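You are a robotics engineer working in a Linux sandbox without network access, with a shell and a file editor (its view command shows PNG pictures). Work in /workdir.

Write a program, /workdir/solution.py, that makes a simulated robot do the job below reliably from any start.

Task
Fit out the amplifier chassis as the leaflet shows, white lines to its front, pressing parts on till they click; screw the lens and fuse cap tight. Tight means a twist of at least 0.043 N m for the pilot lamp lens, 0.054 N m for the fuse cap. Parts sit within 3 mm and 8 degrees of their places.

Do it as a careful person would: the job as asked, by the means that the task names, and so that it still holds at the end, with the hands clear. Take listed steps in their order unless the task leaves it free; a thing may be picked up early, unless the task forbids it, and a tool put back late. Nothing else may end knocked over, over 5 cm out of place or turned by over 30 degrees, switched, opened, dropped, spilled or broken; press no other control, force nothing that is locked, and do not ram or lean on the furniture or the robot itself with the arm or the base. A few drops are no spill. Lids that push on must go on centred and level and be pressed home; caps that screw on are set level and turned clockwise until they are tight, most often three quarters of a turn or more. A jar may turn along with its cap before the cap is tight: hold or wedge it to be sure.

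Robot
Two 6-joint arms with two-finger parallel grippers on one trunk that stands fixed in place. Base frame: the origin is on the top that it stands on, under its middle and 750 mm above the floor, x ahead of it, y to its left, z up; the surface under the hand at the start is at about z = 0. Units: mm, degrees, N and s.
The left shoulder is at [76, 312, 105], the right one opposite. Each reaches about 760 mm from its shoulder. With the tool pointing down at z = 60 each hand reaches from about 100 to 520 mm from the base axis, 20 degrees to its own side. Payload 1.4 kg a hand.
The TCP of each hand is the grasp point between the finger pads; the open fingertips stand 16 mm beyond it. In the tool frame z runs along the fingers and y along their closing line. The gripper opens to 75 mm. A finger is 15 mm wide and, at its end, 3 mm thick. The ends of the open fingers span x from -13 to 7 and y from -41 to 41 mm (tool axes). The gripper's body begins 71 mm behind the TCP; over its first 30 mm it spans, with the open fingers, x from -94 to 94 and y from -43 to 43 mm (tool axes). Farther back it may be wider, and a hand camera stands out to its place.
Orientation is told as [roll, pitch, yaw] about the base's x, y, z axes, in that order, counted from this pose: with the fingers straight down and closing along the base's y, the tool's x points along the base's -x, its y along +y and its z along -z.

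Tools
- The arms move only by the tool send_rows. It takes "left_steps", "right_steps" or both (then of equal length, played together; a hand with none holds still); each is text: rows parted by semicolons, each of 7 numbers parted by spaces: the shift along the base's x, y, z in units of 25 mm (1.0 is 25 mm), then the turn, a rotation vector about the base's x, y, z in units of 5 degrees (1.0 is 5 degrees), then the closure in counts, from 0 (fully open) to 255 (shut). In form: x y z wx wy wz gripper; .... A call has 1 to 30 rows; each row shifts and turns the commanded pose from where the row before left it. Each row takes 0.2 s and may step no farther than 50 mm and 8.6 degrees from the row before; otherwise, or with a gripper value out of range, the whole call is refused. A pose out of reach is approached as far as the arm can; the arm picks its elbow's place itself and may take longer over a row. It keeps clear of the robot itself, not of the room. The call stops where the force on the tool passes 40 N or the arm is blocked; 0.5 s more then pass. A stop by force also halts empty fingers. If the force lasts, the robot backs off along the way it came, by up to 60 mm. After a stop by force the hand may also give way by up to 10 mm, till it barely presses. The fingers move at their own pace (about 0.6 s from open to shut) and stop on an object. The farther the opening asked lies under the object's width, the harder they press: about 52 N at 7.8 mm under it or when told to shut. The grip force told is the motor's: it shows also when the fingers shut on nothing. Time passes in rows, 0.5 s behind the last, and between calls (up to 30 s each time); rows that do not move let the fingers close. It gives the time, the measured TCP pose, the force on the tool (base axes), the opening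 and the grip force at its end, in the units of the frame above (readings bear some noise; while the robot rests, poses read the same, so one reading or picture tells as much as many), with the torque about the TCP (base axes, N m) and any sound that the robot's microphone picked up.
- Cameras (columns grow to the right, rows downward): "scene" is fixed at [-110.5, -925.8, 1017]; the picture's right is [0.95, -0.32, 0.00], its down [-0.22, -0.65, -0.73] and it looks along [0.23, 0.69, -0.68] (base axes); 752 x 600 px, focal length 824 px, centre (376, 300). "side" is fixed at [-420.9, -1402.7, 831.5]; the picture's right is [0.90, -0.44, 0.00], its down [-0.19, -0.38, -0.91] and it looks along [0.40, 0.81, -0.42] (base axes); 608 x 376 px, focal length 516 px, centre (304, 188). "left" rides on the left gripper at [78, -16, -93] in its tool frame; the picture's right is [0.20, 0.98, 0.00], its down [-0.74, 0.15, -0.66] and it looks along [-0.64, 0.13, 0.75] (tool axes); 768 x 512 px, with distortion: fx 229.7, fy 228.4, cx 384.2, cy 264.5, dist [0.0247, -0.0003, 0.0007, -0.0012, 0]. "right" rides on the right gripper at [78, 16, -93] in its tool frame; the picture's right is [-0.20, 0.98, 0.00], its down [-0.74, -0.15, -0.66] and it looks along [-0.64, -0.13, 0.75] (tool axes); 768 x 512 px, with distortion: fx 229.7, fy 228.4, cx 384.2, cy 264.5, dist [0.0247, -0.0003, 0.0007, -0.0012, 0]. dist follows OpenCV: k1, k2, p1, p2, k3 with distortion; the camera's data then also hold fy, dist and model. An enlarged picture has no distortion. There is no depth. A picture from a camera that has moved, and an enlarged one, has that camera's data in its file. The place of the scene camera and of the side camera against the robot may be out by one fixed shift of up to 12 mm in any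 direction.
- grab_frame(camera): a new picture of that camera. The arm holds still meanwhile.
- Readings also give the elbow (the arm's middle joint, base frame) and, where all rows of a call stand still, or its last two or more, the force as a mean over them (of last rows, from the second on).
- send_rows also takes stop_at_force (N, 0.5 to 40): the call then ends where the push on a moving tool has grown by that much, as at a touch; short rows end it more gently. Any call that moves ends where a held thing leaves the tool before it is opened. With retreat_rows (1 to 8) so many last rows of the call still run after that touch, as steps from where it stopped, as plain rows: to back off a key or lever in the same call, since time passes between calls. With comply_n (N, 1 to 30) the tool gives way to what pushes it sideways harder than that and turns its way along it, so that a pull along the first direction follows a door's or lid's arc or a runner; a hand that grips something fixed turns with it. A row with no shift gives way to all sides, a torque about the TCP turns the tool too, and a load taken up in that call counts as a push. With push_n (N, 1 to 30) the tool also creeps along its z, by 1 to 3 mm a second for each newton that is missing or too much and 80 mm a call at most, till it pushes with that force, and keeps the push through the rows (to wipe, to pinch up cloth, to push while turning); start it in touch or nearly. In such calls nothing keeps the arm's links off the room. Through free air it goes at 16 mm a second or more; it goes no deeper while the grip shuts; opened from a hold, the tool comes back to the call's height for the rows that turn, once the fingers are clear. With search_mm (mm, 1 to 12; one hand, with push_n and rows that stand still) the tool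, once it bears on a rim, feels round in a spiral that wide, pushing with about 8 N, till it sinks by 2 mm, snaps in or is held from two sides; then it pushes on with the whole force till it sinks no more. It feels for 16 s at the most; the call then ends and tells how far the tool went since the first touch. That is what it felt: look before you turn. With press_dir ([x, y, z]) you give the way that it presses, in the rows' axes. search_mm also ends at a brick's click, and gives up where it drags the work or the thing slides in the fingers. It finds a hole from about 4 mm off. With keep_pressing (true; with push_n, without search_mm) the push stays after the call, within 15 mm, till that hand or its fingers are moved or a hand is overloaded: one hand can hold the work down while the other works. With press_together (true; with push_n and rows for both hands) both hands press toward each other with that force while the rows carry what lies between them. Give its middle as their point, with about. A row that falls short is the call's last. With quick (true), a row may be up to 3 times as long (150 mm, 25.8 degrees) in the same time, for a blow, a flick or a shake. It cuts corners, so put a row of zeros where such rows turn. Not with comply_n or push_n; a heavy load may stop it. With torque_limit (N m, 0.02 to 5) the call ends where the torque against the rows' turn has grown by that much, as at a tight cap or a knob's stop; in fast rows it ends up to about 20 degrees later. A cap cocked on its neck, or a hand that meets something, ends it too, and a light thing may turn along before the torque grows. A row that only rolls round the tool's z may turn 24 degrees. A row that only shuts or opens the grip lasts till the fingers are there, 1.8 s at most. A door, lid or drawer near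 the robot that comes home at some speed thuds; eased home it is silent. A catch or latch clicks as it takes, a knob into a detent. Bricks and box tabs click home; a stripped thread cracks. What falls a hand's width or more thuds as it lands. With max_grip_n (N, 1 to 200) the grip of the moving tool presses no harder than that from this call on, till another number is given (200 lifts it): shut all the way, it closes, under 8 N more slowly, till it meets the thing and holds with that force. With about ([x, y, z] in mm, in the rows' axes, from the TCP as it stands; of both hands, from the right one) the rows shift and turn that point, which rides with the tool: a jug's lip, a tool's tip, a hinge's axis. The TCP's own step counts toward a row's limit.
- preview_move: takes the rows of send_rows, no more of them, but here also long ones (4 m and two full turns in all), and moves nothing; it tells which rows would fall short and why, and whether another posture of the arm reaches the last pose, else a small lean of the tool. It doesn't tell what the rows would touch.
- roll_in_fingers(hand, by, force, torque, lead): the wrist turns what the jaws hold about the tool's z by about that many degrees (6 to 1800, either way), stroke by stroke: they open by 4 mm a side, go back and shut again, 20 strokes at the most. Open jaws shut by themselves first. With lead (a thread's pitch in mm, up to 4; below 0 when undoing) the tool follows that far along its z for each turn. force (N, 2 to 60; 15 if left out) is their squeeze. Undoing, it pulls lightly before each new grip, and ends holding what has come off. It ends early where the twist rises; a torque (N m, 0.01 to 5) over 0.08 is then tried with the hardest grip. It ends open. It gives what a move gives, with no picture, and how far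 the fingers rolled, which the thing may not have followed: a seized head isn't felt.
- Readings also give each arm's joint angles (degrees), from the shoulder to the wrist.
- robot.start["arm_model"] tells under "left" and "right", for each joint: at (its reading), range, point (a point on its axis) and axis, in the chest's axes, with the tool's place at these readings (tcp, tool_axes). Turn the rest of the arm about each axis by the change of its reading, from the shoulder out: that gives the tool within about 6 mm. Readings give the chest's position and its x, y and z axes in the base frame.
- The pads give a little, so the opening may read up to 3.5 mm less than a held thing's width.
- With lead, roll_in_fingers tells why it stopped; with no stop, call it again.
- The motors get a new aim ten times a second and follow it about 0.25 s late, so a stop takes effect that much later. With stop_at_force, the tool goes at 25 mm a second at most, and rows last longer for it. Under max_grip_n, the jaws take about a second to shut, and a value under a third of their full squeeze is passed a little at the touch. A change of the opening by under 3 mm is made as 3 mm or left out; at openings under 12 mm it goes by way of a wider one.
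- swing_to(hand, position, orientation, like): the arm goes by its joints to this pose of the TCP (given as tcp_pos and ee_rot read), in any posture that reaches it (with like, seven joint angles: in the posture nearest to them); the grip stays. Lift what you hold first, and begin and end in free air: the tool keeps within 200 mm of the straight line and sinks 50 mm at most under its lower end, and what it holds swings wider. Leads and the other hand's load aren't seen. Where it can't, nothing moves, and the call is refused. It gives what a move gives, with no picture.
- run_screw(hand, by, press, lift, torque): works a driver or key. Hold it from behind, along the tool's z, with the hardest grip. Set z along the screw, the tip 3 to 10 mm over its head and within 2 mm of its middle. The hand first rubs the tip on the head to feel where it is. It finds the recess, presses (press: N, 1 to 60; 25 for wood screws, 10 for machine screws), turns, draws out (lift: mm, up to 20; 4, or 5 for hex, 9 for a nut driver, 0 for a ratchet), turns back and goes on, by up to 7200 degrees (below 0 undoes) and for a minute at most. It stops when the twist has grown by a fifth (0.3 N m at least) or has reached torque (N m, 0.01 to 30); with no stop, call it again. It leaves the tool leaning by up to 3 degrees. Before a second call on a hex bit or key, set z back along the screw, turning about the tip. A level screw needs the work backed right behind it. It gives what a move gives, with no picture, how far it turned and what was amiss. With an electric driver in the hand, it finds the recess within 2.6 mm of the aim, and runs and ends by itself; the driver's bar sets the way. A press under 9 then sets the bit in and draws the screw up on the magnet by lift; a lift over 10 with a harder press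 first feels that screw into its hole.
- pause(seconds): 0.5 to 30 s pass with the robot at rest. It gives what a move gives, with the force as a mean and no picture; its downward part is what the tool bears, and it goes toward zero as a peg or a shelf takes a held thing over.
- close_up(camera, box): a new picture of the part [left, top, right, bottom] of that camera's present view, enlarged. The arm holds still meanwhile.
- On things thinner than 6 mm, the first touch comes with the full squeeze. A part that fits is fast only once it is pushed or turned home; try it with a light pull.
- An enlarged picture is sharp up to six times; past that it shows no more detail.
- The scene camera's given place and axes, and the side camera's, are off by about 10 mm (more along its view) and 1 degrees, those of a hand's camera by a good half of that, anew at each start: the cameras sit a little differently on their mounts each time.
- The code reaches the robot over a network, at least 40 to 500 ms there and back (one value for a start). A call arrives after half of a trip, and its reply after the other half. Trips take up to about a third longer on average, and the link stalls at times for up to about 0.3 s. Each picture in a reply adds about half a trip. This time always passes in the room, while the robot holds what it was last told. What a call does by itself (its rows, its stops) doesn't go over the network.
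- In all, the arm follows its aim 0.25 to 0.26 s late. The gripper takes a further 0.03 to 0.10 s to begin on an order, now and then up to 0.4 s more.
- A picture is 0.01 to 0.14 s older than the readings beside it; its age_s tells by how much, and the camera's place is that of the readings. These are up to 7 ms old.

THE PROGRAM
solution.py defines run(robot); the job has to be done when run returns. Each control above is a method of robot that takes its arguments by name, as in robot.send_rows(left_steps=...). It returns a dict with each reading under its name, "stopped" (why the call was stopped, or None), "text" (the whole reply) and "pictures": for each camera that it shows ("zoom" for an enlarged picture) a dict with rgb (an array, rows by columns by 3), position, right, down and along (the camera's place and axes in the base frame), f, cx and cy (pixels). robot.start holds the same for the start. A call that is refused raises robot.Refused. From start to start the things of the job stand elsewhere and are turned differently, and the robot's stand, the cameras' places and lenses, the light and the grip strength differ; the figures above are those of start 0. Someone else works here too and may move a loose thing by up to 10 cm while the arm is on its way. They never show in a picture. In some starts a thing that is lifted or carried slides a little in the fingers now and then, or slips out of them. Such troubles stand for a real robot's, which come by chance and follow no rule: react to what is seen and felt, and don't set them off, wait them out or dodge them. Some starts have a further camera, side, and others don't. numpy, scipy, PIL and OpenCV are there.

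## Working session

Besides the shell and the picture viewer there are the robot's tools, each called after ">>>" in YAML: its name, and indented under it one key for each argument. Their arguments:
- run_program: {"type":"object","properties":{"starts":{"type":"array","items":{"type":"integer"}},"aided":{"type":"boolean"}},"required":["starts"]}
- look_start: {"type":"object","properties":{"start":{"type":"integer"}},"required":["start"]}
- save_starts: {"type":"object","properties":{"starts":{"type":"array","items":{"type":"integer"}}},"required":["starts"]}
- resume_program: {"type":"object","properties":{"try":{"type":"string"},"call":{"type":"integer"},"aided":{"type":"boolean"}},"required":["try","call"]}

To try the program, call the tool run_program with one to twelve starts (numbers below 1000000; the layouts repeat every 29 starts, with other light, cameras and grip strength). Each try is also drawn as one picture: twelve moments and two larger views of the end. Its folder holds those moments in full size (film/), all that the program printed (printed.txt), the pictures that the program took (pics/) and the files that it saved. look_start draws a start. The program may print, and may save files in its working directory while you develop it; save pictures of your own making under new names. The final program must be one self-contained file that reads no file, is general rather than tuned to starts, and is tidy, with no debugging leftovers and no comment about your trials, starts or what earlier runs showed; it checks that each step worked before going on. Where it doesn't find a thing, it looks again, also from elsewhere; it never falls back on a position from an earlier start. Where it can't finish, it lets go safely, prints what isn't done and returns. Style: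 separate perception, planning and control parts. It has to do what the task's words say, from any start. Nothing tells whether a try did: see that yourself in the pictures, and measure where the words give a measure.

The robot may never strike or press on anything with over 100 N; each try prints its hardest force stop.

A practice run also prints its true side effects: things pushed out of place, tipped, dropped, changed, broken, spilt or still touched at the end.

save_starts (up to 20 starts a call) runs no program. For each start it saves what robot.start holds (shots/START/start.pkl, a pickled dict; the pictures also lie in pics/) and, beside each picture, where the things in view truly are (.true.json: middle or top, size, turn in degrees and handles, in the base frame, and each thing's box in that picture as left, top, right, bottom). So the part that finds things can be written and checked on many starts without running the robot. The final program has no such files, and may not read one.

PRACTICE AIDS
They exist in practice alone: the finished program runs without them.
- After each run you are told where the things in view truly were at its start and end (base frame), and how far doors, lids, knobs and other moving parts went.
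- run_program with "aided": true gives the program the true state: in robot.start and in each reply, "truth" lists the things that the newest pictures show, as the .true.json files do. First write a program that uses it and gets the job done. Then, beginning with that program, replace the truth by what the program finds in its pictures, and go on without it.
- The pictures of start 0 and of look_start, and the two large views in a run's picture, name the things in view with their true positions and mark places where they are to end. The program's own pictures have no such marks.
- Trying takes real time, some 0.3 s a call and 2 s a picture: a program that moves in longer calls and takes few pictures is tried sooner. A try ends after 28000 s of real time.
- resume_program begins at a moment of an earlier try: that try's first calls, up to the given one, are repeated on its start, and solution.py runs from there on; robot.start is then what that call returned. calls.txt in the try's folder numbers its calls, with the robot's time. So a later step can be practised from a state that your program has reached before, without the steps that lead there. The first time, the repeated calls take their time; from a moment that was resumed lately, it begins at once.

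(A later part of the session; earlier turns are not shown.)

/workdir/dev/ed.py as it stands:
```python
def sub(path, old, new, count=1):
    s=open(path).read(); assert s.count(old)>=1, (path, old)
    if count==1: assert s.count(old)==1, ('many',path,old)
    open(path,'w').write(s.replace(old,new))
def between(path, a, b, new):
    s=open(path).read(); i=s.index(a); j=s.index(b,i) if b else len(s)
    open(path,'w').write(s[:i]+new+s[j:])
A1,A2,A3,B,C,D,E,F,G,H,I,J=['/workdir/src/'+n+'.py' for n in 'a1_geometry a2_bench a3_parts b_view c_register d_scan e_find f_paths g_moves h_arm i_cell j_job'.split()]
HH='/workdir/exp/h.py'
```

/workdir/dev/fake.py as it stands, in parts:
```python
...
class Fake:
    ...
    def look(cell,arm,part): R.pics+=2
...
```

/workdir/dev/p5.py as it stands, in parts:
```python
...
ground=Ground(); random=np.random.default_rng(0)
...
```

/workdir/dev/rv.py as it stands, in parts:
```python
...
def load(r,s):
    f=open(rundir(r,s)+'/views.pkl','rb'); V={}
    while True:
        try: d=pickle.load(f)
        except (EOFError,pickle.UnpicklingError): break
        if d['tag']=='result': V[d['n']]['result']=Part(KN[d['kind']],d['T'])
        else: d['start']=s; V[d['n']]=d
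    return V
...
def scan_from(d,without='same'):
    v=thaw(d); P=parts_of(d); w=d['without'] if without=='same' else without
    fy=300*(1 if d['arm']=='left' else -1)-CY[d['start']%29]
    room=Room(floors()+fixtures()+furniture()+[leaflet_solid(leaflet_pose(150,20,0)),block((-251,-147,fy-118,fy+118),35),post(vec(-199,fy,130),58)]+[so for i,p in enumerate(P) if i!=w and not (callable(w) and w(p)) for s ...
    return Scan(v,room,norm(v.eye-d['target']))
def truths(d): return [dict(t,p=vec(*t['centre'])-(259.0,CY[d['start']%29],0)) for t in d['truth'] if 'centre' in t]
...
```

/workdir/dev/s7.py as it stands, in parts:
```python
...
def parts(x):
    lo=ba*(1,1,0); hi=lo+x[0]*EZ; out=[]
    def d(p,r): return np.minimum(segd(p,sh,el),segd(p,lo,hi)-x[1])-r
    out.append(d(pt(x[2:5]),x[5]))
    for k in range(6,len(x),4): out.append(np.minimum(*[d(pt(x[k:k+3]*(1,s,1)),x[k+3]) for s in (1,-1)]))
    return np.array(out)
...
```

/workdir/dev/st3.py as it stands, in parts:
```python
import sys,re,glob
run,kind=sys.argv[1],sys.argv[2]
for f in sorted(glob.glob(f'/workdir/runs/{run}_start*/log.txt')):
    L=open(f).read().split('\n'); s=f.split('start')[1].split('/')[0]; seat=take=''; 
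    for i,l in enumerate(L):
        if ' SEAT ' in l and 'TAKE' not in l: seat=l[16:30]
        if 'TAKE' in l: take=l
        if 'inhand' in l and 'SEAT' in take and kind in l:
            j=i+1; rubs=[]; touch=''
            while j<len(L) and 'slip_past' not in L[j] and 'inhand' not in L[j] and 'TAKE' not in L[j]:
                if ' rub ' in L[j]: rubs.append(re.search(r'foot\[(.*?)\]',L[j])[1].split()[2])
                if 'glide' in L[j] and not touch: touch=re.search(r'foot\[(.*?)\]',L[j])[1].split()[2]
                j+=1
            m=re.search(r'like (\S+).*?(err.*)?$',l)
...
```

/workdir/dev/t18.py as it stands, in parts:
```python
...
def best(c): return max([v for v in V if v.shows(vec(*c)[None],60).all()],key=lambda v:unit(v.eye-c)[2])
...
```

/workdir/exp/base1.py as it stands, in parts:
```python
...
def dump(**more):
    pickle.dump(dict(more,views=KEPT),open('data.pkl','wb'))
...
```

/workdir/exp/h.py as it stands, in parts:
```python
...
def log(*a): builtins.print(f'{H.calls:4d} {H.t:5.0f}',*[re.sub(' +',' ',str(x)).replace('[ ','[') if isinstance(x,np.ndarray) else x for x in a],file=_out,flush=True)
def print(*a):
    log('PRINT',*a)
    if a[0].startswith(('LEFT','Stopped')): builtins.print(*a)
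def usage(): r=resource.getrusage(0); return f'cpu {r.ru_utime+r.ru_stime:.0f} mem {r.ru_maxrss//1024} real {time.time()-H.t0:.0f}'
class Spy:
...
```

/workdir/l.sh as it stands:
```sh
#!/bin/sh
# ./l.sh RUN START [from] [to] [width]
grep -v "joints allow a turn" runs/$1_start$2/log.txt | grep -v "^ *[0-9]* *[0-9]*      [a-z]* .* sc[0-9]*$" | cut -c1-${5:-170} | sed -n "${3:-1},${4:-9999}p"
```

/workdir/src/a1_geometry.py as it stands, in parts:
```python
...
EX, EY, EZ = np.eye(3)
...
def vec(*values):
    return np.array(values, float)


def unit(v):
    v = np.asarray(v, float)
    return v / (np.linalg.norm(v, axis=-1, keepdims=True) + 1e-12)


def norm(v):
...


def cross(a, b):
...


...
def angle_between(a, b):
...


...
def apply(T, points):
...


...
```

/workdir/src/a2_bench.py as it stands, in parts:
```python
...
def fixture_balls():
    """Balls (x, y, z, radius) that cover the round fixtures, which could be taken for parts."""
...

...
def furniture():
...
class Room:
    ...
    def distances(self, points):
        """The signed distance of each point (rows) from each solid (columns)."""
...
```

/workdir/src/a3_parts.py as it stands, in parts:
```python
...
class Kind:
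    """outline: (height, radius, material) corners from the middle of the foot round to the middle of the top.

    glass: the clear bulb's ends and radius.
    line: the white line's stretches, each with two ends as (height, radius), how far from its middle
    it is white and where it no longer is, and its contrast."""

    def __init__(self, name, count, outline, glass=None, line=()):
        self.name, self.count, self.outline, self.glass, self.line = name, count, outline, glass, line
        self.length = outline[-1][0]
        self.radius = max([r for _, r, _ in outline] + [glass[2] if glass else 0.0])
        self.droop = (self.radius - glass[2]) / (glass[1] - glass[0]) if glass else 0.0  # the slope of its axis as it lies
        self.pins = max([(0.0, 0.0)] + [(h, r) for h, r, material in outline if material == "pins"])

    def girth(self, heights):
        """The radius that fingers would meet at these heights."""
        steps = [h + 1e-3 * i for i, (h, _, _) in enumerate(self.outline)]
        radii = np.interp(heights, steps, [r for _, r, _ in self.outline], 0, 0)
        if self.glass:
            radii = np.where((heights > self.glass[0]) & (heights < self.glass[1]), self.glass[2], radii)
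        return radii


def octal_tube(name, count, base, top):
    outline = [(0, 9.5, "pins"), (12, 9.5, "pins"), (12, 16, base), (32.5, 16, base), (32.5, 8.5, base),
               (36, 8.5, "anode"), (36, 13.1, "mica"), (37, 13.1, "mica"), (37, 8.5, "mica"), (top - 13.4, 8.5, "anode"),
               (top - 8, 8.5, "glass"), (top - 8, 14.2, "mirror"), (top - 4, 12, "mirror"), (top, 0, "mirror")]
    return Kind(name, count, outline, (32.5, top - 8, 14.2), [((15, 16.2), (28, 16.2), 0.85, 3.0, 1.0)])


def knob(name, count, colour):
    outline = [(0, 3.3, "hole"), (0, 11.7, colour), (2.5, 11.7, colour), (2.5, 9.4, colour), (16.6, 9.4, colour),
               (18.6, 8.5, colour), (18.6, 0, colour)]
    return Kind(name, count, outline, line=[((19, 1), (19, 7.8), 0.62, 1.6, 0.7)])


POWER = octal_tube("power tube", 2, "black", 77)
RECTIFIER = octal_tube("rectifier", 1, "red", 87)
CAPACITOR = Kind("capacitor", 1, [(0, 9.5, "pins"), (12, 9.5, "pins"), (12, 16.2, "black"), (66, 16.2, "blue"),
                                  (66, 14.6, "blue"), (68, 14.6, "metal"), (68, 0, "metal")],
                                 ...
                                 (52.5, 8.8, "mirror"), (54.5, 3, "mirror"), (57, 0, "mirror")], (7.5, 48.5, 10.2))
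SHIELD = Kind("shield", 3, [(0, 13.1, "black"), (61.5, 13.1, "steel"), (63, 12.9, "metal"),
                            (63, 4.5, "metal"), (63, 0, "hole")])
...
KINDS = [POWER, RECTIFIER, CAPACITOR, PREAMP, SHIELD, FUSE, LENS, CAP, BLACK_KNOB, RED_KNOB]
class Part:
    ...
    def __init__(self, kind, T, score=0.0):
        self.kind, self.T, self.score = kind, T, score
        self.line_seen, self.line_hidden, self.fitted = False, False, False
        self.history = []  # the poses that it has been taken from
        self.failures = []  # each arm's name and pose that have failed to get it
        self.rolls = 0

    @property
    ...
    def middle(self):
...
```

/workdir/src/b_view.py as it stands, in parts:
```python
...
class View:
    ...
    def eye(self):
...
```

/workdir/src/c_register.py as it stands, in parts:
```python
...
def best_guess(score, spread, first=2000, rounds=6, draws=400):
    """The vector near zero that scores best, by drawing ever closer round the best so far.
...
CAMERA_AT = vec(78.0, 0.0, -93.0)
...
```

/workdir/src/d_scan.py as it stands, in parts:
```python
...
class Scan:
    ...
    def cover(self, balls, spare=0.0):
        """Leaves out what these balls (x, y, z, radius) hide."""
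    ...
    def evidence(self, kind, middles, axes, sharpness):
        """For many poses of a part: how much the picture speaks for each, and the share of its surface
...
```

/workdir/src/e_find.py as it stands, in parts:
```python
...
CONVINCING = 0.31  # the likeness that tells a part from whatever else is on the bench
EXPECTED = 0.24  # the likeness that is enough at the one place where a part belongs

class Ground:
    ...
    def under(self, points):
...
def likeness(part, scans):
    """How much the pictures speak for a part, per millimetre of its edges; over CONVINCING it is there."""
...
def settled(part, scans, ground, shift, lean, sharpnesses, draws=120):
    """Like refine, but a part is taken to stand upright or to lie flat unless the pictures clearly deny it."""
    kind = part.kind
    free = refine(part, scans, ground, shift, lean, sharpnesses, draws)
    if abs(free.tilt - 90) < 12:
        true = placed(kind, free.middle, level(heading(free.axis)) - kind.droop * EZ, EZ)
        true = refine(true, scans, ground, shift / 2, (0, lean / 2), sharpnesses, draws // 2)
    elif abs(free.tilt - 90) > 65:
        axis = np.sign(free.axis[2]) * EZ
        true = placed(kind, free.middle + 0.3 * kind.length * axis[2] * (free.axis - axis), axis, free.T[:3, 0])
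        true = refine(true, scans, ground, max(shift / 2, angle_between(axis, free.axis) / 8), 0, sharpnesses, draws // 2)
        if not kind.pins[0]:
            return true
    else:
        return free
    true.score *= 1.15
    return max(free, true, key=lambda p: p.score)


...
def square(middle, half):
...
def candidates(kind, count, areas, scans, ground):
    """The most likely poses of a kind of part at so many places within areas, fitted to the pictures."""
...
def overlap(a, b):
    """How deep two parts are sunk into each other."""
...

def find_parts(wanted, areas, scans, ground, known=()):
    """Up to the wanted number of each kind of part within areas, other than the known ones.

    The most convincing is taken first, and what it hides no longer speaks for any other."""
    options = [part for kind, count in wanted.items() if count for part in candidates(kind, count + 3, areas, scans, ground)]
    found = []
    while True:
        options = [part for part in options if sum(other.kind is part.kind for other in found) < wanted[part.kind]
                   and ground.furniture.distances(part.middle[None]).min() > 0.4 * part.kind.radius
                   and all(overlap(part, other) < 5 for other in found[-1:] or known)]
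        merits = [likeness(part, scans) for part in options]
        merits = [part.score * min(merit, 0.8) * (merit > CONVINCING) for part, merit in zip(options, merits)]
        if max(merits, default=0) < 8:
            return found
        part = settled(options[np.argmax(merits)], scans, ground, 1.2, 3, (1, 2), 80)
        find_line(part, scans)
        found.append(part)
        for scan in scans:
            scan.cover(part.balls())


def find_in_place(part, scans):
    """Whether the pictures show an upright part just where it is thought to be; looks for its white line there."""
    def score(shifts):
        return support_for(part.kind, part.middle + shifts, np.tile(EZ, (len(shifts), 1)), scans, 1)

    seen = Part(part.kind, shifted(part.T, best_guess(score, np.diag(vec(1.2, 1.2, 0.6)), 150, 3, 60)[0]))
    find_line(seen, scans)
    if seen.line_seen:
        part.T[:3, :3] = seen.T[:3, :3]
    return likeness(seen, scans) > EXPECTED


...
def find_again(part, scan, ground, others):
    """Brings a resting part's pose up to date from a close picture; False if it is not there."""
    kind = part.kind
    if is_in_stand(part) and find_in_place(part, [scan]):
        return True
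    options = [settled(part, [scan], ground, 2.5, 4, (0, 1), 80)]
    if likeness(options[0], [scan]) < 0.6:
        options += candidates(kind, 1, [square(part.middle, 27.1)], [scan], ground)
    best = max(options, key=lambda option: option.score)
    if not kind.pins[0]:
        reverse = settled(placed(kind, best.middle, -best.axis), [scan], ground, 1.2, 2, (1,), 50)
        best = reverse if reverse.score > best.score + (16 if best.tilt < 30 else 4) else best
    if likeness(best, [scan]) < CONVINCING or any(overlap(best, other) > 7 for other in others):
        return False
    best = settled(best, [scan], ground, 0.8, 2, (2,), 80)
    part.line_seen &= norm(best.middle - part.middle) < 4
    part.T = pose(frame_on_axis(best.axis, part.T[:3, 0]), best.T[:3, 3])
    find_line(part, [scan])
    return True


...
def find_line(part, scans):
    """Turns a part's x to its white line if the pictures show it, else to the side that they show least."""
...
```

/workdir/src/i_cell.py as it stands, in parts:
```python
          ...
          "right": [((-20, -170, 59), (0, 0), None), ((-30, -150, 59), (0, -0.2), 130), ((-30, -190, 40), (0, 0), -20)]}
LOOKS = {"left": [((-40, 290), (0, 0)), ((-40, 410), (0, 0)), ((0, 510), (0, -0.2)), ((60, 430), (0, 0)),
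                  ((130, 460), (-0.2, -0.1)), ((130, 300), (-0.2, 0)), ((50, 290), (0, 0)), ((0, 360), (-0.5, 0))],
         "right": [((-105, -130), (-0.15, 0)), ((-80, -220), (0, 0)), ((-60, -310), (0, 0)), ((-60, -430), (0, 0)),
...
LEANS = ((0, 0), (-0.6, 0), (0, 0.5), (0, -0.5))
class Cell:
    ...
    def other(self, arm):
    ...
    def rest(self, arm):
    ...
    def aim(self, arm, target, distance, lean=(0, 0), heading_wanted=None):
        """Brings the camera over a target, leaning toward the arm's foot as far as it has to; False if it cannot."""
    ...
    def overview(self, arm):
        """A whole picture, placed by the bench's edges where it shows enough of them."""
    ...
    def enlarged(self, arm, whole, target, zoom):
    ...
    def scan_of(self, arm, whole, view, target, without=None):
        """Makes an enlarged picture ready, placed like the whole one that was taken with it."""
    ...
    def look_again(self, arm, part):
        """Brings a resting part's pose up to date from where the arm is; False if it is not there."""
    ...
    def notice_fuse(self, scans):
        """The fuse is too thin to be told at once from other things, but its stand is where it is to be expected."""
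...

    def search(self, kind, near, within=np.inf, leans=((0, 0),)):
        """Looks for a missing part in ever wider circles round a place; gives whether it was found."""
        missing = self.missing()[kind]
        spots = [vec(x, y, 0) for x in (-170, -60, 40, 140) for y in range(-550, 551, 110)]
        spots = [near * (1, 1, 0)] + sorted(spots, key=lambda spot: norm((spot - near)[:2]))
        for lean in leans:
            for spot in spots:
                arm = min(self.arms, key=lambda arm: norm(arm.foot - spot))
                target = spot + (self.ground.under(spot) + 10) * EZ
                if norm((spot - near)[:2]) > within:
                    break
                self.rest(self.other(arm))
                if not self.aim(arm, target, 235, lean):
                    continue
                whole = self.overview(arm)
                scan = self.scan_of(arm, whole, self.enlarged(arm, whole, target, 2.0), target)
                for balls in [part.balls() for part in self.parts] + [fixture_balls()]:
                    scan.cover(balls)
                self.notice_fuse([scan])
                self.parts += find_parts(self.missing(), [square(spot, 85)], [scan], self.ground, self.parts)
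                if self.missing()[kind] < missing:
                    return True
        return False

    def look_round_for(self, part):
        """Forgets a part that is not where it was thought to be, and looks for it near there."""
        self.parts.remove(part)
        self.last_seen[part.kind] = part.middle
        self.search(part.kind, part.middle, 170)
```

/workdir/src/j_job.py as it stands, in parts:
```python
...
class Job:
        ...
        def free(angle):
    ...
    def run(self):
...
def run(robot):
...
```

```bash
cd /workdir; cat > dev/t75.py <<'E'
exec(open('/workdir/dev/rv.py').read())
import glob,re
S=[174,175,179,180,183,187,189,190,191,196,197,200]; items=[]
for s in S:
    L=open(f'/workdir/runs/029_start{s}/log.txt').read(); V=load(29,s)
    for tag,n in re.findall(r'(inhand|again) #(\d+) cam.*kno.* \| err',L):
        d=V[int(n)]; p=d['result']; t=min(truths(d),key=lambda t:norm(t['p']-p.middle))
        if t['tilt']<20: items.append((tag,s,int(n),{k:v for k,v in d.items() if k not in('result',)},p.kind.name,p.T,t['p']))
pickle.dump(items,open('/workdir/dev/knobs.pkl','wb')); print(len(items))
E
python dev/t75.py; cat > dev/t76.py <<'E'
exec(open('/workdir/dev/rv.py').read())
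items=pickle.load(open('/workdir/dev/knobs.pkl','rb'))
def mk(o): return {c:Kind(c,1,[(0,3.3,'hole')]+[(h,r,c) for h,r in o]) for c in('black','red')}
VAR={'old':mk([(0,11.7),(2.5,11.7),(2.5,9.4),(16.6,9.4),(18.6,8.5),(18.6,0)]),
 'a':mk([(0,11),(0.6,11.6),(2.3,11.6),(3,9.3),(16.8,9.3),(18.4,8.3),(18.4,0)]),
 'b':mk([(0,11.4),(2.5,11.4),(2.5,9.3),(16.6,9.3),(18.2,8.3),(18.2,0)]),
 'c':mk([(0,11.3),(2.5,11.3),(2.5,9.2),(16.4,9.2),(18,8.2),(18,0)])}
R={}
for tag,s,n,d,name,T,tp in items:
    sc=scan_from(d); ax=T[:3,2]; ray=unit(tp-sc.view.eye); el=np.degrees(np.arccos(-ray@ax))
    for k,v in VAR.items():
        kind=v[name.split()[0]]; start=T[:3,3]+9.3*ax; start=start-ray*((start-tp)@ray)
        def score(c): return sc.evidence(kind,start+c,np.tile(ax,(len(c),1)),2)[0]
        c,f=best_guess(score,np.eye(3)*0.5+np.outer(ray,ray)*2,300,5,150)
        R.setdefault((tag,'low' if el>44 else 'mid' if el>33 else 'high',k),[]).append(((start+c-tp)@ray,f))
for k in sorted(R): a=np.array(R[k]); print(k,len(a),'depth err %.1f sd %.1f score %.1f'%(np.median(a[:,0]),a[:,0].std(),a[:,1].mean()))
E
timeout 500 python dev/t76.py
```

```text
95
('again', 'high', 'a') 17 depth err 0.0 sd 1.4 score 138.6
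('again', 'high', 'b') 17 depth err -0.9 sd 1.5 score 154.8
('again', 'high', 'c') 17 depth err -2.5 sd 1.5 score 154.3
('again', 'high', 'old') 17 depth err 1.6 sd 1.5 score 158.6
('again', 'low', 'a') 6 depth err 0.5 sd 0.6 score 135.4
('again', 'low', 'b') 6 depth err 0.4 sd 1.0 score 142.2
('again', 'low', 'c') 6 depth err -1.2 sd 0.8 score 141.4
('again', 'low', 'old') 6 depth err 3.1 sd 0.8 score 142.5
('again', 'mid', 'a') 17 depth err 0.6 sd 1.9 score 132.5
('again', 'mid', 'b') 17 depth err 0.1 sd 1.8 score 143.0
('again', 'mid', 'c') 17 depth err -1.5 sd 1.3 score 142.5
('again', 'mid', 'old') 17 depth err 2.8 sd 1.8 score 141.2
('inhand', 'high', 'a') 4 depth err -0.0 sd 0.6 score 97.9
('inhand', 'high', 'b') 4 depth err -0.5 sd 1.2 score 114.0
('inhand', 'high', 'c') 4 depth err -2.1 sd 0.8 score 113.0
('inhand', 'high', 'old') 4 depth err 1.6 sd 0.8 score 117.2
('inhand', 'low', 'a') 30 depth err 2.2 sd 1.2 score 95.5
('inhand', 'low', 'b') 30 depth err 1.7 sd 0.8 score 98.6
('inhand', 'low', 'c') 30 depth err 0.2 sd 0.7 score 97.4
('inhand', 'low', 'old') 30 depth err 5.0 sd 1.0 score 98.0
('inhand', 'mid', 'a') 21 depth err 2.1 sd 0.9 score 101.2
('inhand', 'mid', 'b') 21 depth err 1.2 sd 0.8 score 103.1
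('inhand', 'mid', 'c') 21 depth err -0.1 sd 0.8 score 102.3
('inhand', 'mid', 'old') 21 depth err 4.4 sd 1.1 score 98.3
```

```bash
cd /workdir; cat > dev/t77.py <<'E'
exec(open('/workdir/dev/rv.py').read())
import re
S=[174,175,179,180,183,187,189,190,191,196,197,200]; R={}
def scaled(k,f):
    return Kind(k.name,1,[(h*f,r*f,m) for h,r,m in k.outline],k.glass and tuple(g*f for g in k.glass))
VAR={(k,f):scaled(k,f) for k in KINDS for f in(1,0.98)}
for s in S:
    L=open(f'/workdir/runs/029_start{s}/log.txt').read(); V=load(29,s)
    for n in re.findall(r'inhand #(\d+) cam.* \| err',L):
        d=V[int(n)]; p=d['result']
        if 'knob' in p.kind.name or p.tilt>10 or p.middle[2]<75 or abs(p.middle[1])>200: continue
        t=min(truths(d),key=lambda t:norm(t['p']-p.middle)); tp=t['p']
        sc=scan_from(d); ax=p.axis; ray=unit(tp-sc.view.eye); hor=unit(ray*(1,1,0)); row=[(p.middle-tp)@hor,(p.middle-tp)@cross(EZ,hor),(p.middle-tp)[2]]
        for f in (1,0.98):
            def score(c): return sc.evidence(VAR[p.kind,f],p.middle+c,np.tile(ax,(len(c),1)),2)[0]
            c,_=best_guess(score,np.eye(3)*0.4+np.outer(ray,ray)*2,300,5,120); row+=[(p.middle+c-tp)@hor,(p.middle+c-tp)[2]]
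        R.setdefault(p.kind.name,[]).append(row)
for k,a in R.items(): a=np.array(a); print(k,len(a),'run(hor,side,z), free(hor,z), 0.98(hor,z): med',np.median(a,0).round(1),'sd',a.std(0).round(1))
E
timeout 560 python dev/t77.py
```

```text
power tube 22 run(hor,side,z), free(hor,z), 0.98(hor,z): med [ 0.5  0.2  0.3  0.5  0.3 -1.3  2.4] sd [0.9 0.4 0.5 1.  0.4 0.9 0.5]
rectifier 10 run(hor,side,z), free(hor,z), 0.98(hor,z): med [ 1.7 -0.1  0.4  1.8  0.1 -0.4  1.8] sd [1.  0.4 0.8 0.8 0.9 0.9 1. ]
capacitor 12 run(hor,side,z), free(hor,z), 0.98(hor,z): med [ 1.3 -0.  -1.1  1.3 -1.  -0.4  1.1] sd [0.8 0.3 0.6 0.8 0.7 0.8 0.6]
preamp tube 31 run(hor,side,z), free(hor,z), 0.98(hor,z): med [ 0.9  0.   0.2  1.4 -0.4 -0.3  1.6] sd [0.6 0.3 0.6 0.7 0.6 0.5 0.5]
shield 30 run(hor,side,z), free(hor,z), 0.98(hor,z): med [ 0.5  0.  -0.1  0.5 -0.2 -1.4  1.7] sd [1.1 0.8 1.2 1.3 1.7 2.3 2.2]
fuse 10 run(hor,side,z), free(hor,z), 0.98(hor,z): med [ 0.1  0.3 -0.2  1.2 -2.9 -0.6 -0.5] sd [1.  0.3 0.4 2.  2.9 2.  3.1]
pilot lamp lens 12 run(hor,side,z), free(hor,z), 0.98(hor,z): med [ 0.9  0.1 -0.8  1.9 -2.6  0.1 -0.3] sd [0.7 0.6 0.6 1.5 1.6 1.8 1.3]
fuse cap 10 run(hor,side,z), free(hor,z), 0.98(hor,z): med [ 0.2  0.2 -0.4  0.6 -1.  -1.   1. ] sd [0.4 0.3 0.3 0.7 0.5 0.6 0.5]
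```

```bash
cd /workdir; cat > dev/t78.py <<'E'
exec(open('/workdir/dev/rv.py').read())
import re
run=int(sys.argv[1]); R={}
for f in sorted(glob.glob(f'/workdir/runs/{run:03d}_start*/log.txt')):
    s=int(f.split('start')[1].split('/')[0]); V=load(run,s); n=None
    for l in open(f):
        m=re.search(r'inhand #(\d+)',l)
        if m: n=int(m[1]); sunk=None
        m=re.search(r'TAKE \w+ (\w+) .* to \[(.*?)\]',l)
        if m: seat=vec(*m[2].split()) if m[1]=='SEAT' else None; n=None
        m=re.search(r'release foot\[(.*?)\]',l)
        if m and n and seat is not None:
            d=V[n]; p=d['result']; hor=unit((p.middle-d['T'][:3,3])*(1,1,0)); e=vec(*m[1].split())-seat
            R.setdefault(p.kind.name,[]).append((e@hor,e@cross(EZ,hor),e[2])); n=None
for k,a in R.items(): a=np.array(a); print(k,len(a),'med',np.median(a,0).round(1),'sd',a.std(0).round(1))
E
timeout 560 python dev/t78.py 29
```

```text
power tube 22 med [ 0.5 -0.2  0.1] sd [0.9 0.6 0.3]
rectifier 10 med [0.9 0.1 0.1] sd [0.9 0.5 0.6]
capacitor 11 med [ 1.  -0.1 -1.1] sd [81.8 50.9 15. ]
preamp tube 30 med [ 0.7  0.  -0.2] sd [0.5 0.4 0.4]
shield 30 med [ 0.5  0.2 -0.3] sd [0.9 0.7 0.5]
fuse 10 med [ 0.1 -0.3  0.3] sd [0.8 0.5 0.5]
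pilot lamp lens 10 med [-0.5 -0.   2. ] sd [1.4 1.3 0.7]
fuse cap 10 med [-0.1  1.7  3.5] sd [0.7 1.2 0.6]
red knob 21 med [ 0.4  0.  -0.6] sd [42.5 52.1 10.9]
black knob 33 med [ 0.7  0.2 -0.9] sd [58.5 43.1 15.6]
```

```bash
cd /workdir; cat > dev/st4.py <<'E'
import sys,re,glob,math
CY={0:100,1:200,2:100,3:200,4:200,5:200,6:200,7:50,8:100,9:200,10:100,11:150,12:200,13:200,14:150,15:50,16:100,17:100,18:150,19:200,20:200,21:200,22:200,23:150,24:100,25:100,26:100,27:50,28:150}
R={}
for run in sys.argv[1:]:
  for f in sorted(glob.glob(f'/workdir/runs/{run}_start*/log.txt')):
    s=int(f.split('start')[1].split('/')[0]); n=0; r=0
    for l in open(f):
        m=re.match(r' *\d+ +\d+ SEAT (.*) cpu',l)
        if m: kind=m[1].split()[-1]; kind='preamp' if 'preamp socket' in l else kind
        m=re.search(r'TAKE (\w+) SEAT .* to \[(.*?)\]',l)
        if m: x,y,_=map(float,m[2].split()); r=math.hypot(x+199,y-((300 if m[1]=='left' else -300)-CY[s%29])); n=0
        if ' rub ' in l: n+=1
        if 'slip_past' in l: R.setdefault(kind,{}).setdefault(min(int(r//50),6)*50,[]).append(str(n)+('' if 'True' in l else 'F')); n=0
for k,v in R.items(): print(k,' | '.join(f"{r}: {' '.join(sorted(v[r]))}" for r in sorted(v)))
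E
python dev/st4.py 029
```

```text
tube 250: 0 0 0 0 0 0 0 0 0 0 0 0 0 0 0 1 1 1 1 1 1 | 300: 0
rectifier 250: 0 0 0 0 1 | 300: 0 0 1 1 1
capacitor 200: 0 0 1 3 3 | 250: 0 0 2 5 | 300: 5
preamp 150: 0 0 0 0 0 0 1 1 1 1 1 1 1 4 | 200: 0 0 0 0 0 1 1 1 1 1 1 1 2 2 4 | 250: 0
shield 150: 0 0 0 0 0 0 0 0 0 0 0 0 0 0 0 0 0 0 0 0 0 0 0 0 1 1 1 1 | 200: 0 0 0 0 0 0 0 0 0 0 0 0 0 0 0 0 0 0 0 0 0 0 1 1 1 1 1 1 1 1 | 250: 0 1
fuse 250: 0 0 0 0 1 | 300: 0 0 0 1 1
lens 200: 0 0 0 1 2 | 300: 0 0 0 1 1
cap 200: 1 | 250: 0 1 1 1 1 1 1 1 | 300: 1
knob 100: 0 0 0 0 0 0 0 0 1 3 3 4 4 5 5F 5F 5F 5F 5F | 150: 0 0 0 0 0 0 0 0 0 0 0 0 0 0 0 0 1 1 1 1 2 2 3 3 3 5F | 200: 1 | 300: 0 0 0 1 1 1 1 1 1 3
```

```bash
cd /workdir; python dev/st3.py 029 capac; python dev/st3.py 029 preamp | awk 'NF>20' ; for s in 183 ; do ./l.sh 029 $s 1 9999 170 | sed -n '/SEAT capacitor/,/SEAT preamp/p' | tail -22; done
```

```text
174 capacito l lean0 h56  [-1.6 0.7 -0.5] 1.15 err [-0.8 -1.2 -0.9] t1 dl2 | 71. > 68.3 67.5 T
175 capacito l lean0 h56  [2.5 0.1 -0.4] 1.03 err [ 1. 0.1 -1.1] t0 dl-2 | 71. > 68. T
179 capacito l lean0 h56  [0.9 0.1 0.7] 1.07 err [ 0.1 -0.1 -0.7] t1 dl2 | 69.2 >  T
180 capacito l lean0 h49  [1.7 0.4 -0. ] 0.69 err [ 1.8 -2.5 -1.7] t3 dl-142 |  >  d
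180 capacito l lean0 h49  [0.9 -0.3 -0.3] 0.72 err [ 1.7 -2.5 -1.8] t3 dl-151 |  >  d
180 capacito l lean0 h49  [2.8 1.2 0.8] 1.32 err [-1.3 0.8 -1.2] t1 dl-152 | 9.5 >  t
180 capacito l lean0 h56  [-0. 1.3 -0.4] 1.12 err [ 0.5 0.9 -1.5] t1 dl-0 | 70.7 > 68.2 68.1 67.9 T
183 capacito l lean12 h56  [-0.1 -1. 0.1] 1.07 err [-0.5 -1.7 0.2] t2 dl-1 | 69.6 >  T
187 capacito l lean12 h56  [-0.2 -0.3 0.3] 1.04 err [-0.1 -2.1 -0.4] t2 dl-2 | 71.8 > 69.6 69.7 69.1 T
189 capacito l lean0 h56  [1.8 1.4 -0.5] 1.01 err [ 0.7 0.3 -0.9] t2 dl-0 | 69.3 > 68.5 68.5 68.6 68.4 68.5 T
190 capacito l lean0 h56  [1.6 0. -0.1] 0.96 err [ 1. 0.6 -1.5] t1 dl-1 | 68.9 >  T
191 capacito l lean12 h56  [0.3 1.6 1. ] 1.05 err [ 1.3 0.9 -1. ] t0 dl1 | 69.6 > 69.3 69.4 69.2 69. 69.1 T
200 capacito l lean0 h56  [1.6 1.1 -0.4] 1.03 err [ 1.1 0.1 -2.2] t0 dl-1 | 69.1 >  T
174 preamp s l lean0 h38  [0.3 1.6 -0.1] 0.48 err [ 1.1 0.5 -0.1] t1 | 66.1 > 60.7 T
174 preamp s l lean0 h38  [-1.3 0.7 -0.8] 0.33 err [ 0.2 -1.1 -0.8] t0 | 64.9 > 60.2 T
179 preamp s l lean0 h38  [1.7 -0.4 -0.4] 0.42 err [0.7 0.5 0.2] t0 | 65.9 > 65.8 66.1 65.8 61.8 T
179 preamp s l lean0 h38  [1.1 -1.4 -1.3] 0.33 err [-0.8 0.8 0. ] t0 | 65. > 59.8 T
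187 preamp s l lean0 h38  [-0.2 1.9 0.2] 0.38 err [0.4 1. 1.1] t1 | 66.6 > 66.9 63.3 T
189 preamp s l lean0 h38  [0.8 1.9 0.4] 0.38 err [ 0.4 0.8 -0.2] t1 | 66.3 > 61.5 T
190 preamp s l lean0 h38  [0.8 1.3 -0.2] 0.46 err [ 0.4 0.6 -0.1] t1 | 65.9 > 65.8 65.9 66. 62.8 T
190 preamp s l lean0 h38  [-3.5 -0.6 -0.2] 0.24 err [ 0. -1.1 0. ] t1 | 66.1 > 61.4 T
200 preamp s l lean0 h38  [-0.4 0.8 -0.2] 0.39 err [-0.1 0.7 0. ] t0 | 66.1 > 60.6 T
200 preamp s l lean0 h38  [-0.8 1.6 -0.1] 0.38 err [-0.6 0. 0.9] t0 | 66.5 > 66.4 63.1 T
 286   408     glide 1 foot[-93.7 339.6 7.9] t1.4 F[-0.4 -0.6 2.6] Mz-0.02 gap31.1 g58 aim[-0.3 0.2 -6.7]
 287   409     glide 1 foot[-93.7 339.7 8.4] t1.5 F[0.7 0.2 -0.6] Mz0.03 gap31.1 g58 aim[-0.3 0.1 -0.8]
 287   409   touch_down None
 289   411   release foot[-93.7 339.7 8.4] t1.5 F[0.7 0.2 -0.6] Mz0.03 gap31.1 g58 aim[-0.3 0.1 -0.8] moved [-0.3 -0. 0.1]
 290   412  TAKE left SEAT c6.6 [-94.6 339.9 42.4] t2 lean12 h56 gap32 tool11>12 to [-5. -4. 61.] t0
 293   418   again #49 cam0.6 True moved 3.4 like 1.14 capacitor [-97.9 340.3 42. ] t0.0 l69 | err [-0.9 0.3 -1. ] t0 dl-0
 297   423   grip moved [0.1 0.3 -0.9] foot[-97.9 340.3 8. ] t0.0 F[-0.1 0.7 0.6] Mz0.01 gap31.1 g58 aim[-1. 0.1 0.8]
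 298   425   taken foot[-98.1 338. 28.8] t0.7 F[0. -0.7 -1.5] Mz-0.02 gap31.1 g58 aim[0.1 1.9 4.2]
 302   436   inhand #50 cam0.5  by [-0.1 -1. 0.1] like 1.07 capacitor [ -6.5 -2.7 116.2] t1.4 l-180 | err [-0.5 -1.7 0.2] t2 dl-1
 305   439     glide 1 foot[-4.5 -5.6 69.6] t0.6 F[-0.5 0. 1.8] Mz-0.01 gap31.1 g58 aim[-0.1 1.2 -3.6]
 306   440     glide 1 foot[-3.9 -3.9 70.2] t1.3 F[-0.5 -1.4 -1. ] Mz-0.02 gap31.1 g58 aim[-1. 5.7 0.7]
 307   441     glide 1 foot[-5. -6. 70.9] t0.7 F[-0.2 1.5 -1. ] Mz-0.01 gap31.1 g58 aim[0.4 -4.4 -0.2]
 308   443     glide 2 foot[-4.5 -5.2 69.3] t0.6 F[-0.5 -0.7 2.6] Mz-0.02 gap31.1 g58 aim[0. 1. -3.5]
 308   443   is_caught True
 308   443   slip_past True
 309   444   press 12 foot[-4.8 -5. 65.6] t0.1 F[0.5 0. 7.5] Mz-0.02 gap31.1 g58 aim[-6.7 4.6 -11.7] 
 310   445   press 20 foot[-4.7 -4.8 63.6] t0.2 F[0.4 0.3 17.1] Mz-0.02 gap31.1 g58 aim[-12. 7.2 -23.2] 
 311   446    > heard: snap
 311   446   press 28 foot[-5.3 -4.6 57.6] t0.4 F[0.9 -1.1 21.8] Mz-0.05 gap31.1 g58 aim[-17.5 10.5 -28.6] CLICK
 313   449   release foot[-4.9 -5.8 60.4] t0.4 F[-0.2 1.4 -5.1] Mz-0.04 gap31.1 g58 aim[0.1 1.6 0.7] moved [0.1 0. -0.2]
 316   451   inplace #51 cam0.1 True like 0.98 capacitor [-5. -4. 95.] t0.0 l180 | err [0. 0. 0.] t0 dl-1
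 316   451 SEAT preamp socket 1 preamp tube cpu 60 mem 314 real 1121
```

```bash
cd /workdir; cat > /tmp/e.py <<'E'
exec(open('/workdir/dev/ed.py').read())
# part models
sub(A3,'''    outline = [(0, 3.3, "hole"), (0, 11.7, colour), (2.5, 11.7, colour), (2.5, 9.4, colour), (16.6, 9.4, colour),
               (18.6, 8.5, colour), (18.6, 0, colour)]
    return Kind(name, count, outline, line=[((19, 1), (19, 7.8), 0.62, 1.6, 0.7)])''','''    outline = [(0, 3.3, "hole"), (0, 11.35, colour), (2.5, 11.35, colour), (2.5, 9.25, colour), (16.5, 9.25, colour),
               (18.1, 8.25, colour), (18.1, 0, colour)]
    return Kind(name, count, outline, line=[((18.5, 1), (18.5, 7.6), 0.6, 1.56, 0.7)], droop=0.15)''')
sub(A3,'(32.5, top - 8, 14.2), [((15, 16.2), (28, 16.2), 0.85, 3.0, 1.0)])','(32.5, top - 8, 14.2), [((15, 16.2), (28, 16.2), 0.85, 3.0, 1.0)], 1.8 / (top - 40.5))')
sub(A3,'def __init__(self, name, count, outline, glass=None, line=()):\n        self.name, self.count, self.outline, self.glass, self.line = name, count, outline, glass, line',
 'def __init__(self, name, count, outline, glass=None, line=(), droop=0.0):\n        self.name, self.count, self.outline, self.glass, self.line, self.droop = name, count, outline, glass, line, droop')
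between(A3,'        self.droop = (self.radius','        self.pins = ','')
sub(A3,'''    it is white and where it no longer is, and its contrast."""''','''    it is white and where it no longer is, and its contrast.
    droop: the slope of its axis as it lies."""''')
sub(A3,'"black", 77)','"black", 76.7)'); sub(A3,'"red", 87)','"red", 86.2)')
between(A3,'CAPACITOR = Kind','SHIELD = Kind','''CAPACITOR = Kind("capacitor", 1, [(0, 9.5, "pins"), (12, 9.5, "pins"), (12, 16, "black"), (65.4, 16, "blue"),
                                  (65.4, 14.4, "blue"), (67.4, 14.4, "metal"), (67.4, 0, "metal")],
                 line=[((18, 16.1), (60.5, 16.1), 0.85, 3.0, 1.3), ((67.6, 4), (67.6, 12), 0.85, 3.0, 0.15)])
PREAMP = Kind("preamp tube", 3, [(0, 6, "pins"), (7.5, 6, "pins"), (11.3, 6.2, "glass"), (11.3, 9.1, "mica"), (12.3, 9.1, "mica"),
                                 (12.3, 6.2, "mica"), (42.7, 6.2, "anode"), (48.2, 6.2, "glass"), (48.2, 10.1, "mirror"),
                                 (52.1, 8.7, "mirror"), (54.1, 3, "mirror"), (56.6, 0, "mirror")], (7.5, 48.2, 10.1))
''')
sub(A3,'''        self.rolls = 0
''','''        self.nudges, self.likeness = 0, 1.0
        self.vouched = False  # it has just been found in the same place from two sides
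''')
# perception
sub(E,'''EXPECTED = 0.24 ''','''CERTAIN = 0.55  # the likeness that needs no second look
EXPECTED = 0.24 ''')
sub(E,'if abs(free.tilt - 90) < 12:','if abs(free.tilt - 90 - 57 * kind.droop) < 12:')
between(E,'def find_parts(','def find_in_place','''def find_parts(wanted, areas, scans, ground, known=()):
    """Up to the wanted number of each kind of part within areas, other than the known ones.

    The most convincing is taken first, and what it hides no longer speaks for any other."""
    options = [part for kind, count in wanted.items() if count for part in candidates(kind, count + 3, areas, scans, ground)]
    found, wanted = [], dict(wanted)
    while True:
        options = [part for part in options if wanted[part.kind]
                   and ground.furniture.distances(part.middle[None]).min() > 0.4 * part.kind.radius
                   and all(overlap(part, other) < 5 for other in found[-1:] or known)]
        merits = [likeness(part, scans) for part in options]
        merits = [part.score * min(merit, 0.8) * (merit > CONVINCING) for part, merit in zip(options, merits)]
        if max(merits, default=0) < 8:
            return found and found + find_parts(wanted, areas, scans, ground, [*known, *found])
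        part = settled(options[np.argmax(merits)], scans, ground, 1.2, 3, (1, 2), 80)
        part.likeness = likeness(part, scans)
        find_line(part, scans)
        found.append(part)
        wanted[part.kind] -= 1
        for scan in scans:
            scan.cover(part.balls())


''')
sub(E,'''    if likeness(best, [scan]) < CONVINCING or any(overlap(best, other) > 7 for other in others):''','''    enough = CONVINCING if norm(best.middle - part.middle) < 8 else CERTAIN
    if likeness(best, [scan]) < enough or any(overlap(best, other) > 7 for other in others):''')
# cell
sub(I,'''LOOKS = {"left": [''','''UNDER_TRAY = ((160, 435), (-1.3, -0.25))
LOOKS = {"left": [''')
sub(I,'((50, 290), (0, 0)), ((0, 360), (-0.5, 0))],','((50, 290), (0, 0)), ((0, 360), (-0.5, 0)), UNDER_TRAY],')
between(I,'    def search(self','\n\n# =====','''    def search(self, kind, near, within=np.inf, leans=((0, 0),)):
        """Looks for a missing part in ever wider circles round a place; gives whether it was found."""
        missing = self.missing()[kind]
        for usual in leans:
            looks = [(spot, usual) for spot in [near[:2], *itertools.product((-170, -60, 40, 140), range(-550, 551, 110))]] + [UNDER_TRAY]
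            for spot, lean in sorted(looks, key=lambda look: norm(near[:2] - look[0])):
                if norm(near[:2] - spot) <= within:
                    self.scour(vec(*spot, 0), lean)
                if self.missing()[kind] < missing:
                    return True
        return False

    def scour(self, spot, lean):
        """Looks round a spot for all the parts that are missing."""
        arm = min(self.arms, key=lambda arm: norm(arm.foot - spot))
        target = spot + (self.ground.under(spot) + 10) * EZ
        self.rest(self.other(arm))
        if not self.aim(arm, target, 235, lean):
            return
        whole = self.overview(arm)
        scan = self.scan_of(arm, whole, self.enlarged(arm, whole, target, 2.0), target)
        for balls in [part.balls() for part in self.parts] + [fixture_balls()]:
            scan.cover(balls)
        self.notice_fuse([scan])
        x0, x1, y0, y1 = square(spot, 100)
        found = find_parts(self.missing(), [(x0, min(x1, 205), y0, y1)], [scan], self.ground, self.parts)
        self.parts += found
        for part in found:
            if part.likeness < CERTAIN and not self.confirms(arm, part):
                self.parts.remove(part)

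    def confirms(self, arm, part):
        """Whether a part that has been seen from where the camera is shows from another side too."""
        seen_from, looks = unit(apply(arm.tool, CAMERA_AT) - part.middle), 0
        for lean in LEANS + (UNDER_TRAY[1],):
            if looks < 2 and angle_between(vec(*lean, 1), seen_from) > 14 and self.aim(arm, part.middle, 185, lean):
                if self.look_again(arm, part):
                    return True
                looks += 1
        return looks == 0

    def look_round_for(self, part):
        """Forgets a part that is not where it was thought to be, and looks for it near there."""
        self.parts.remove(part)
        self.last_seen[part.kind], known = part.middle, list(self.parts)
        self.search(part.kind, part.middle, 170)
        for found in [other for other in self.parts if other.kind is part.kind and other not in known][:1]:
            found.history, found.failures, found.nudges = part.history, part.failures, part.nudges
            found.vouched = norm(found.middle - part.middle) < 4
''' ) if False else None
E
python /tmp/e.py; tail -5 src/i_cell.py; head -5 src/j_job.py; grep -n "rolls" src/*.py exp/h.py dev/fake.py dev/p5.py
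```

```text
    def look_round_for(self, part):
        """Forgets a part that is not where it was thought to be, and looks for it near there."""
        self.parts.remove(part)
        self.last_seen[part.kind] = part.middle
        self.search(part.kind, part.middle, 170)


# ======================================================================================
# Control: taking, putting down and fitting the parts
# ======================================================================================
src/g_moves.py:286:        """The best move that leaves the part lying in a new way, so that an arm can stand it up even if it rolls."""
src/g_moves.py:304:        """The best stroke that rolls a lying part away from what it lies against."""
src/g_moves.py:310:        for (arm, room), way in itertools.product(self.rooms.items(), (1, -1)) if part.tilt > 70 and part.rolls < 4 else ():
src/j_job.py:93:        part.rolls += 1
```

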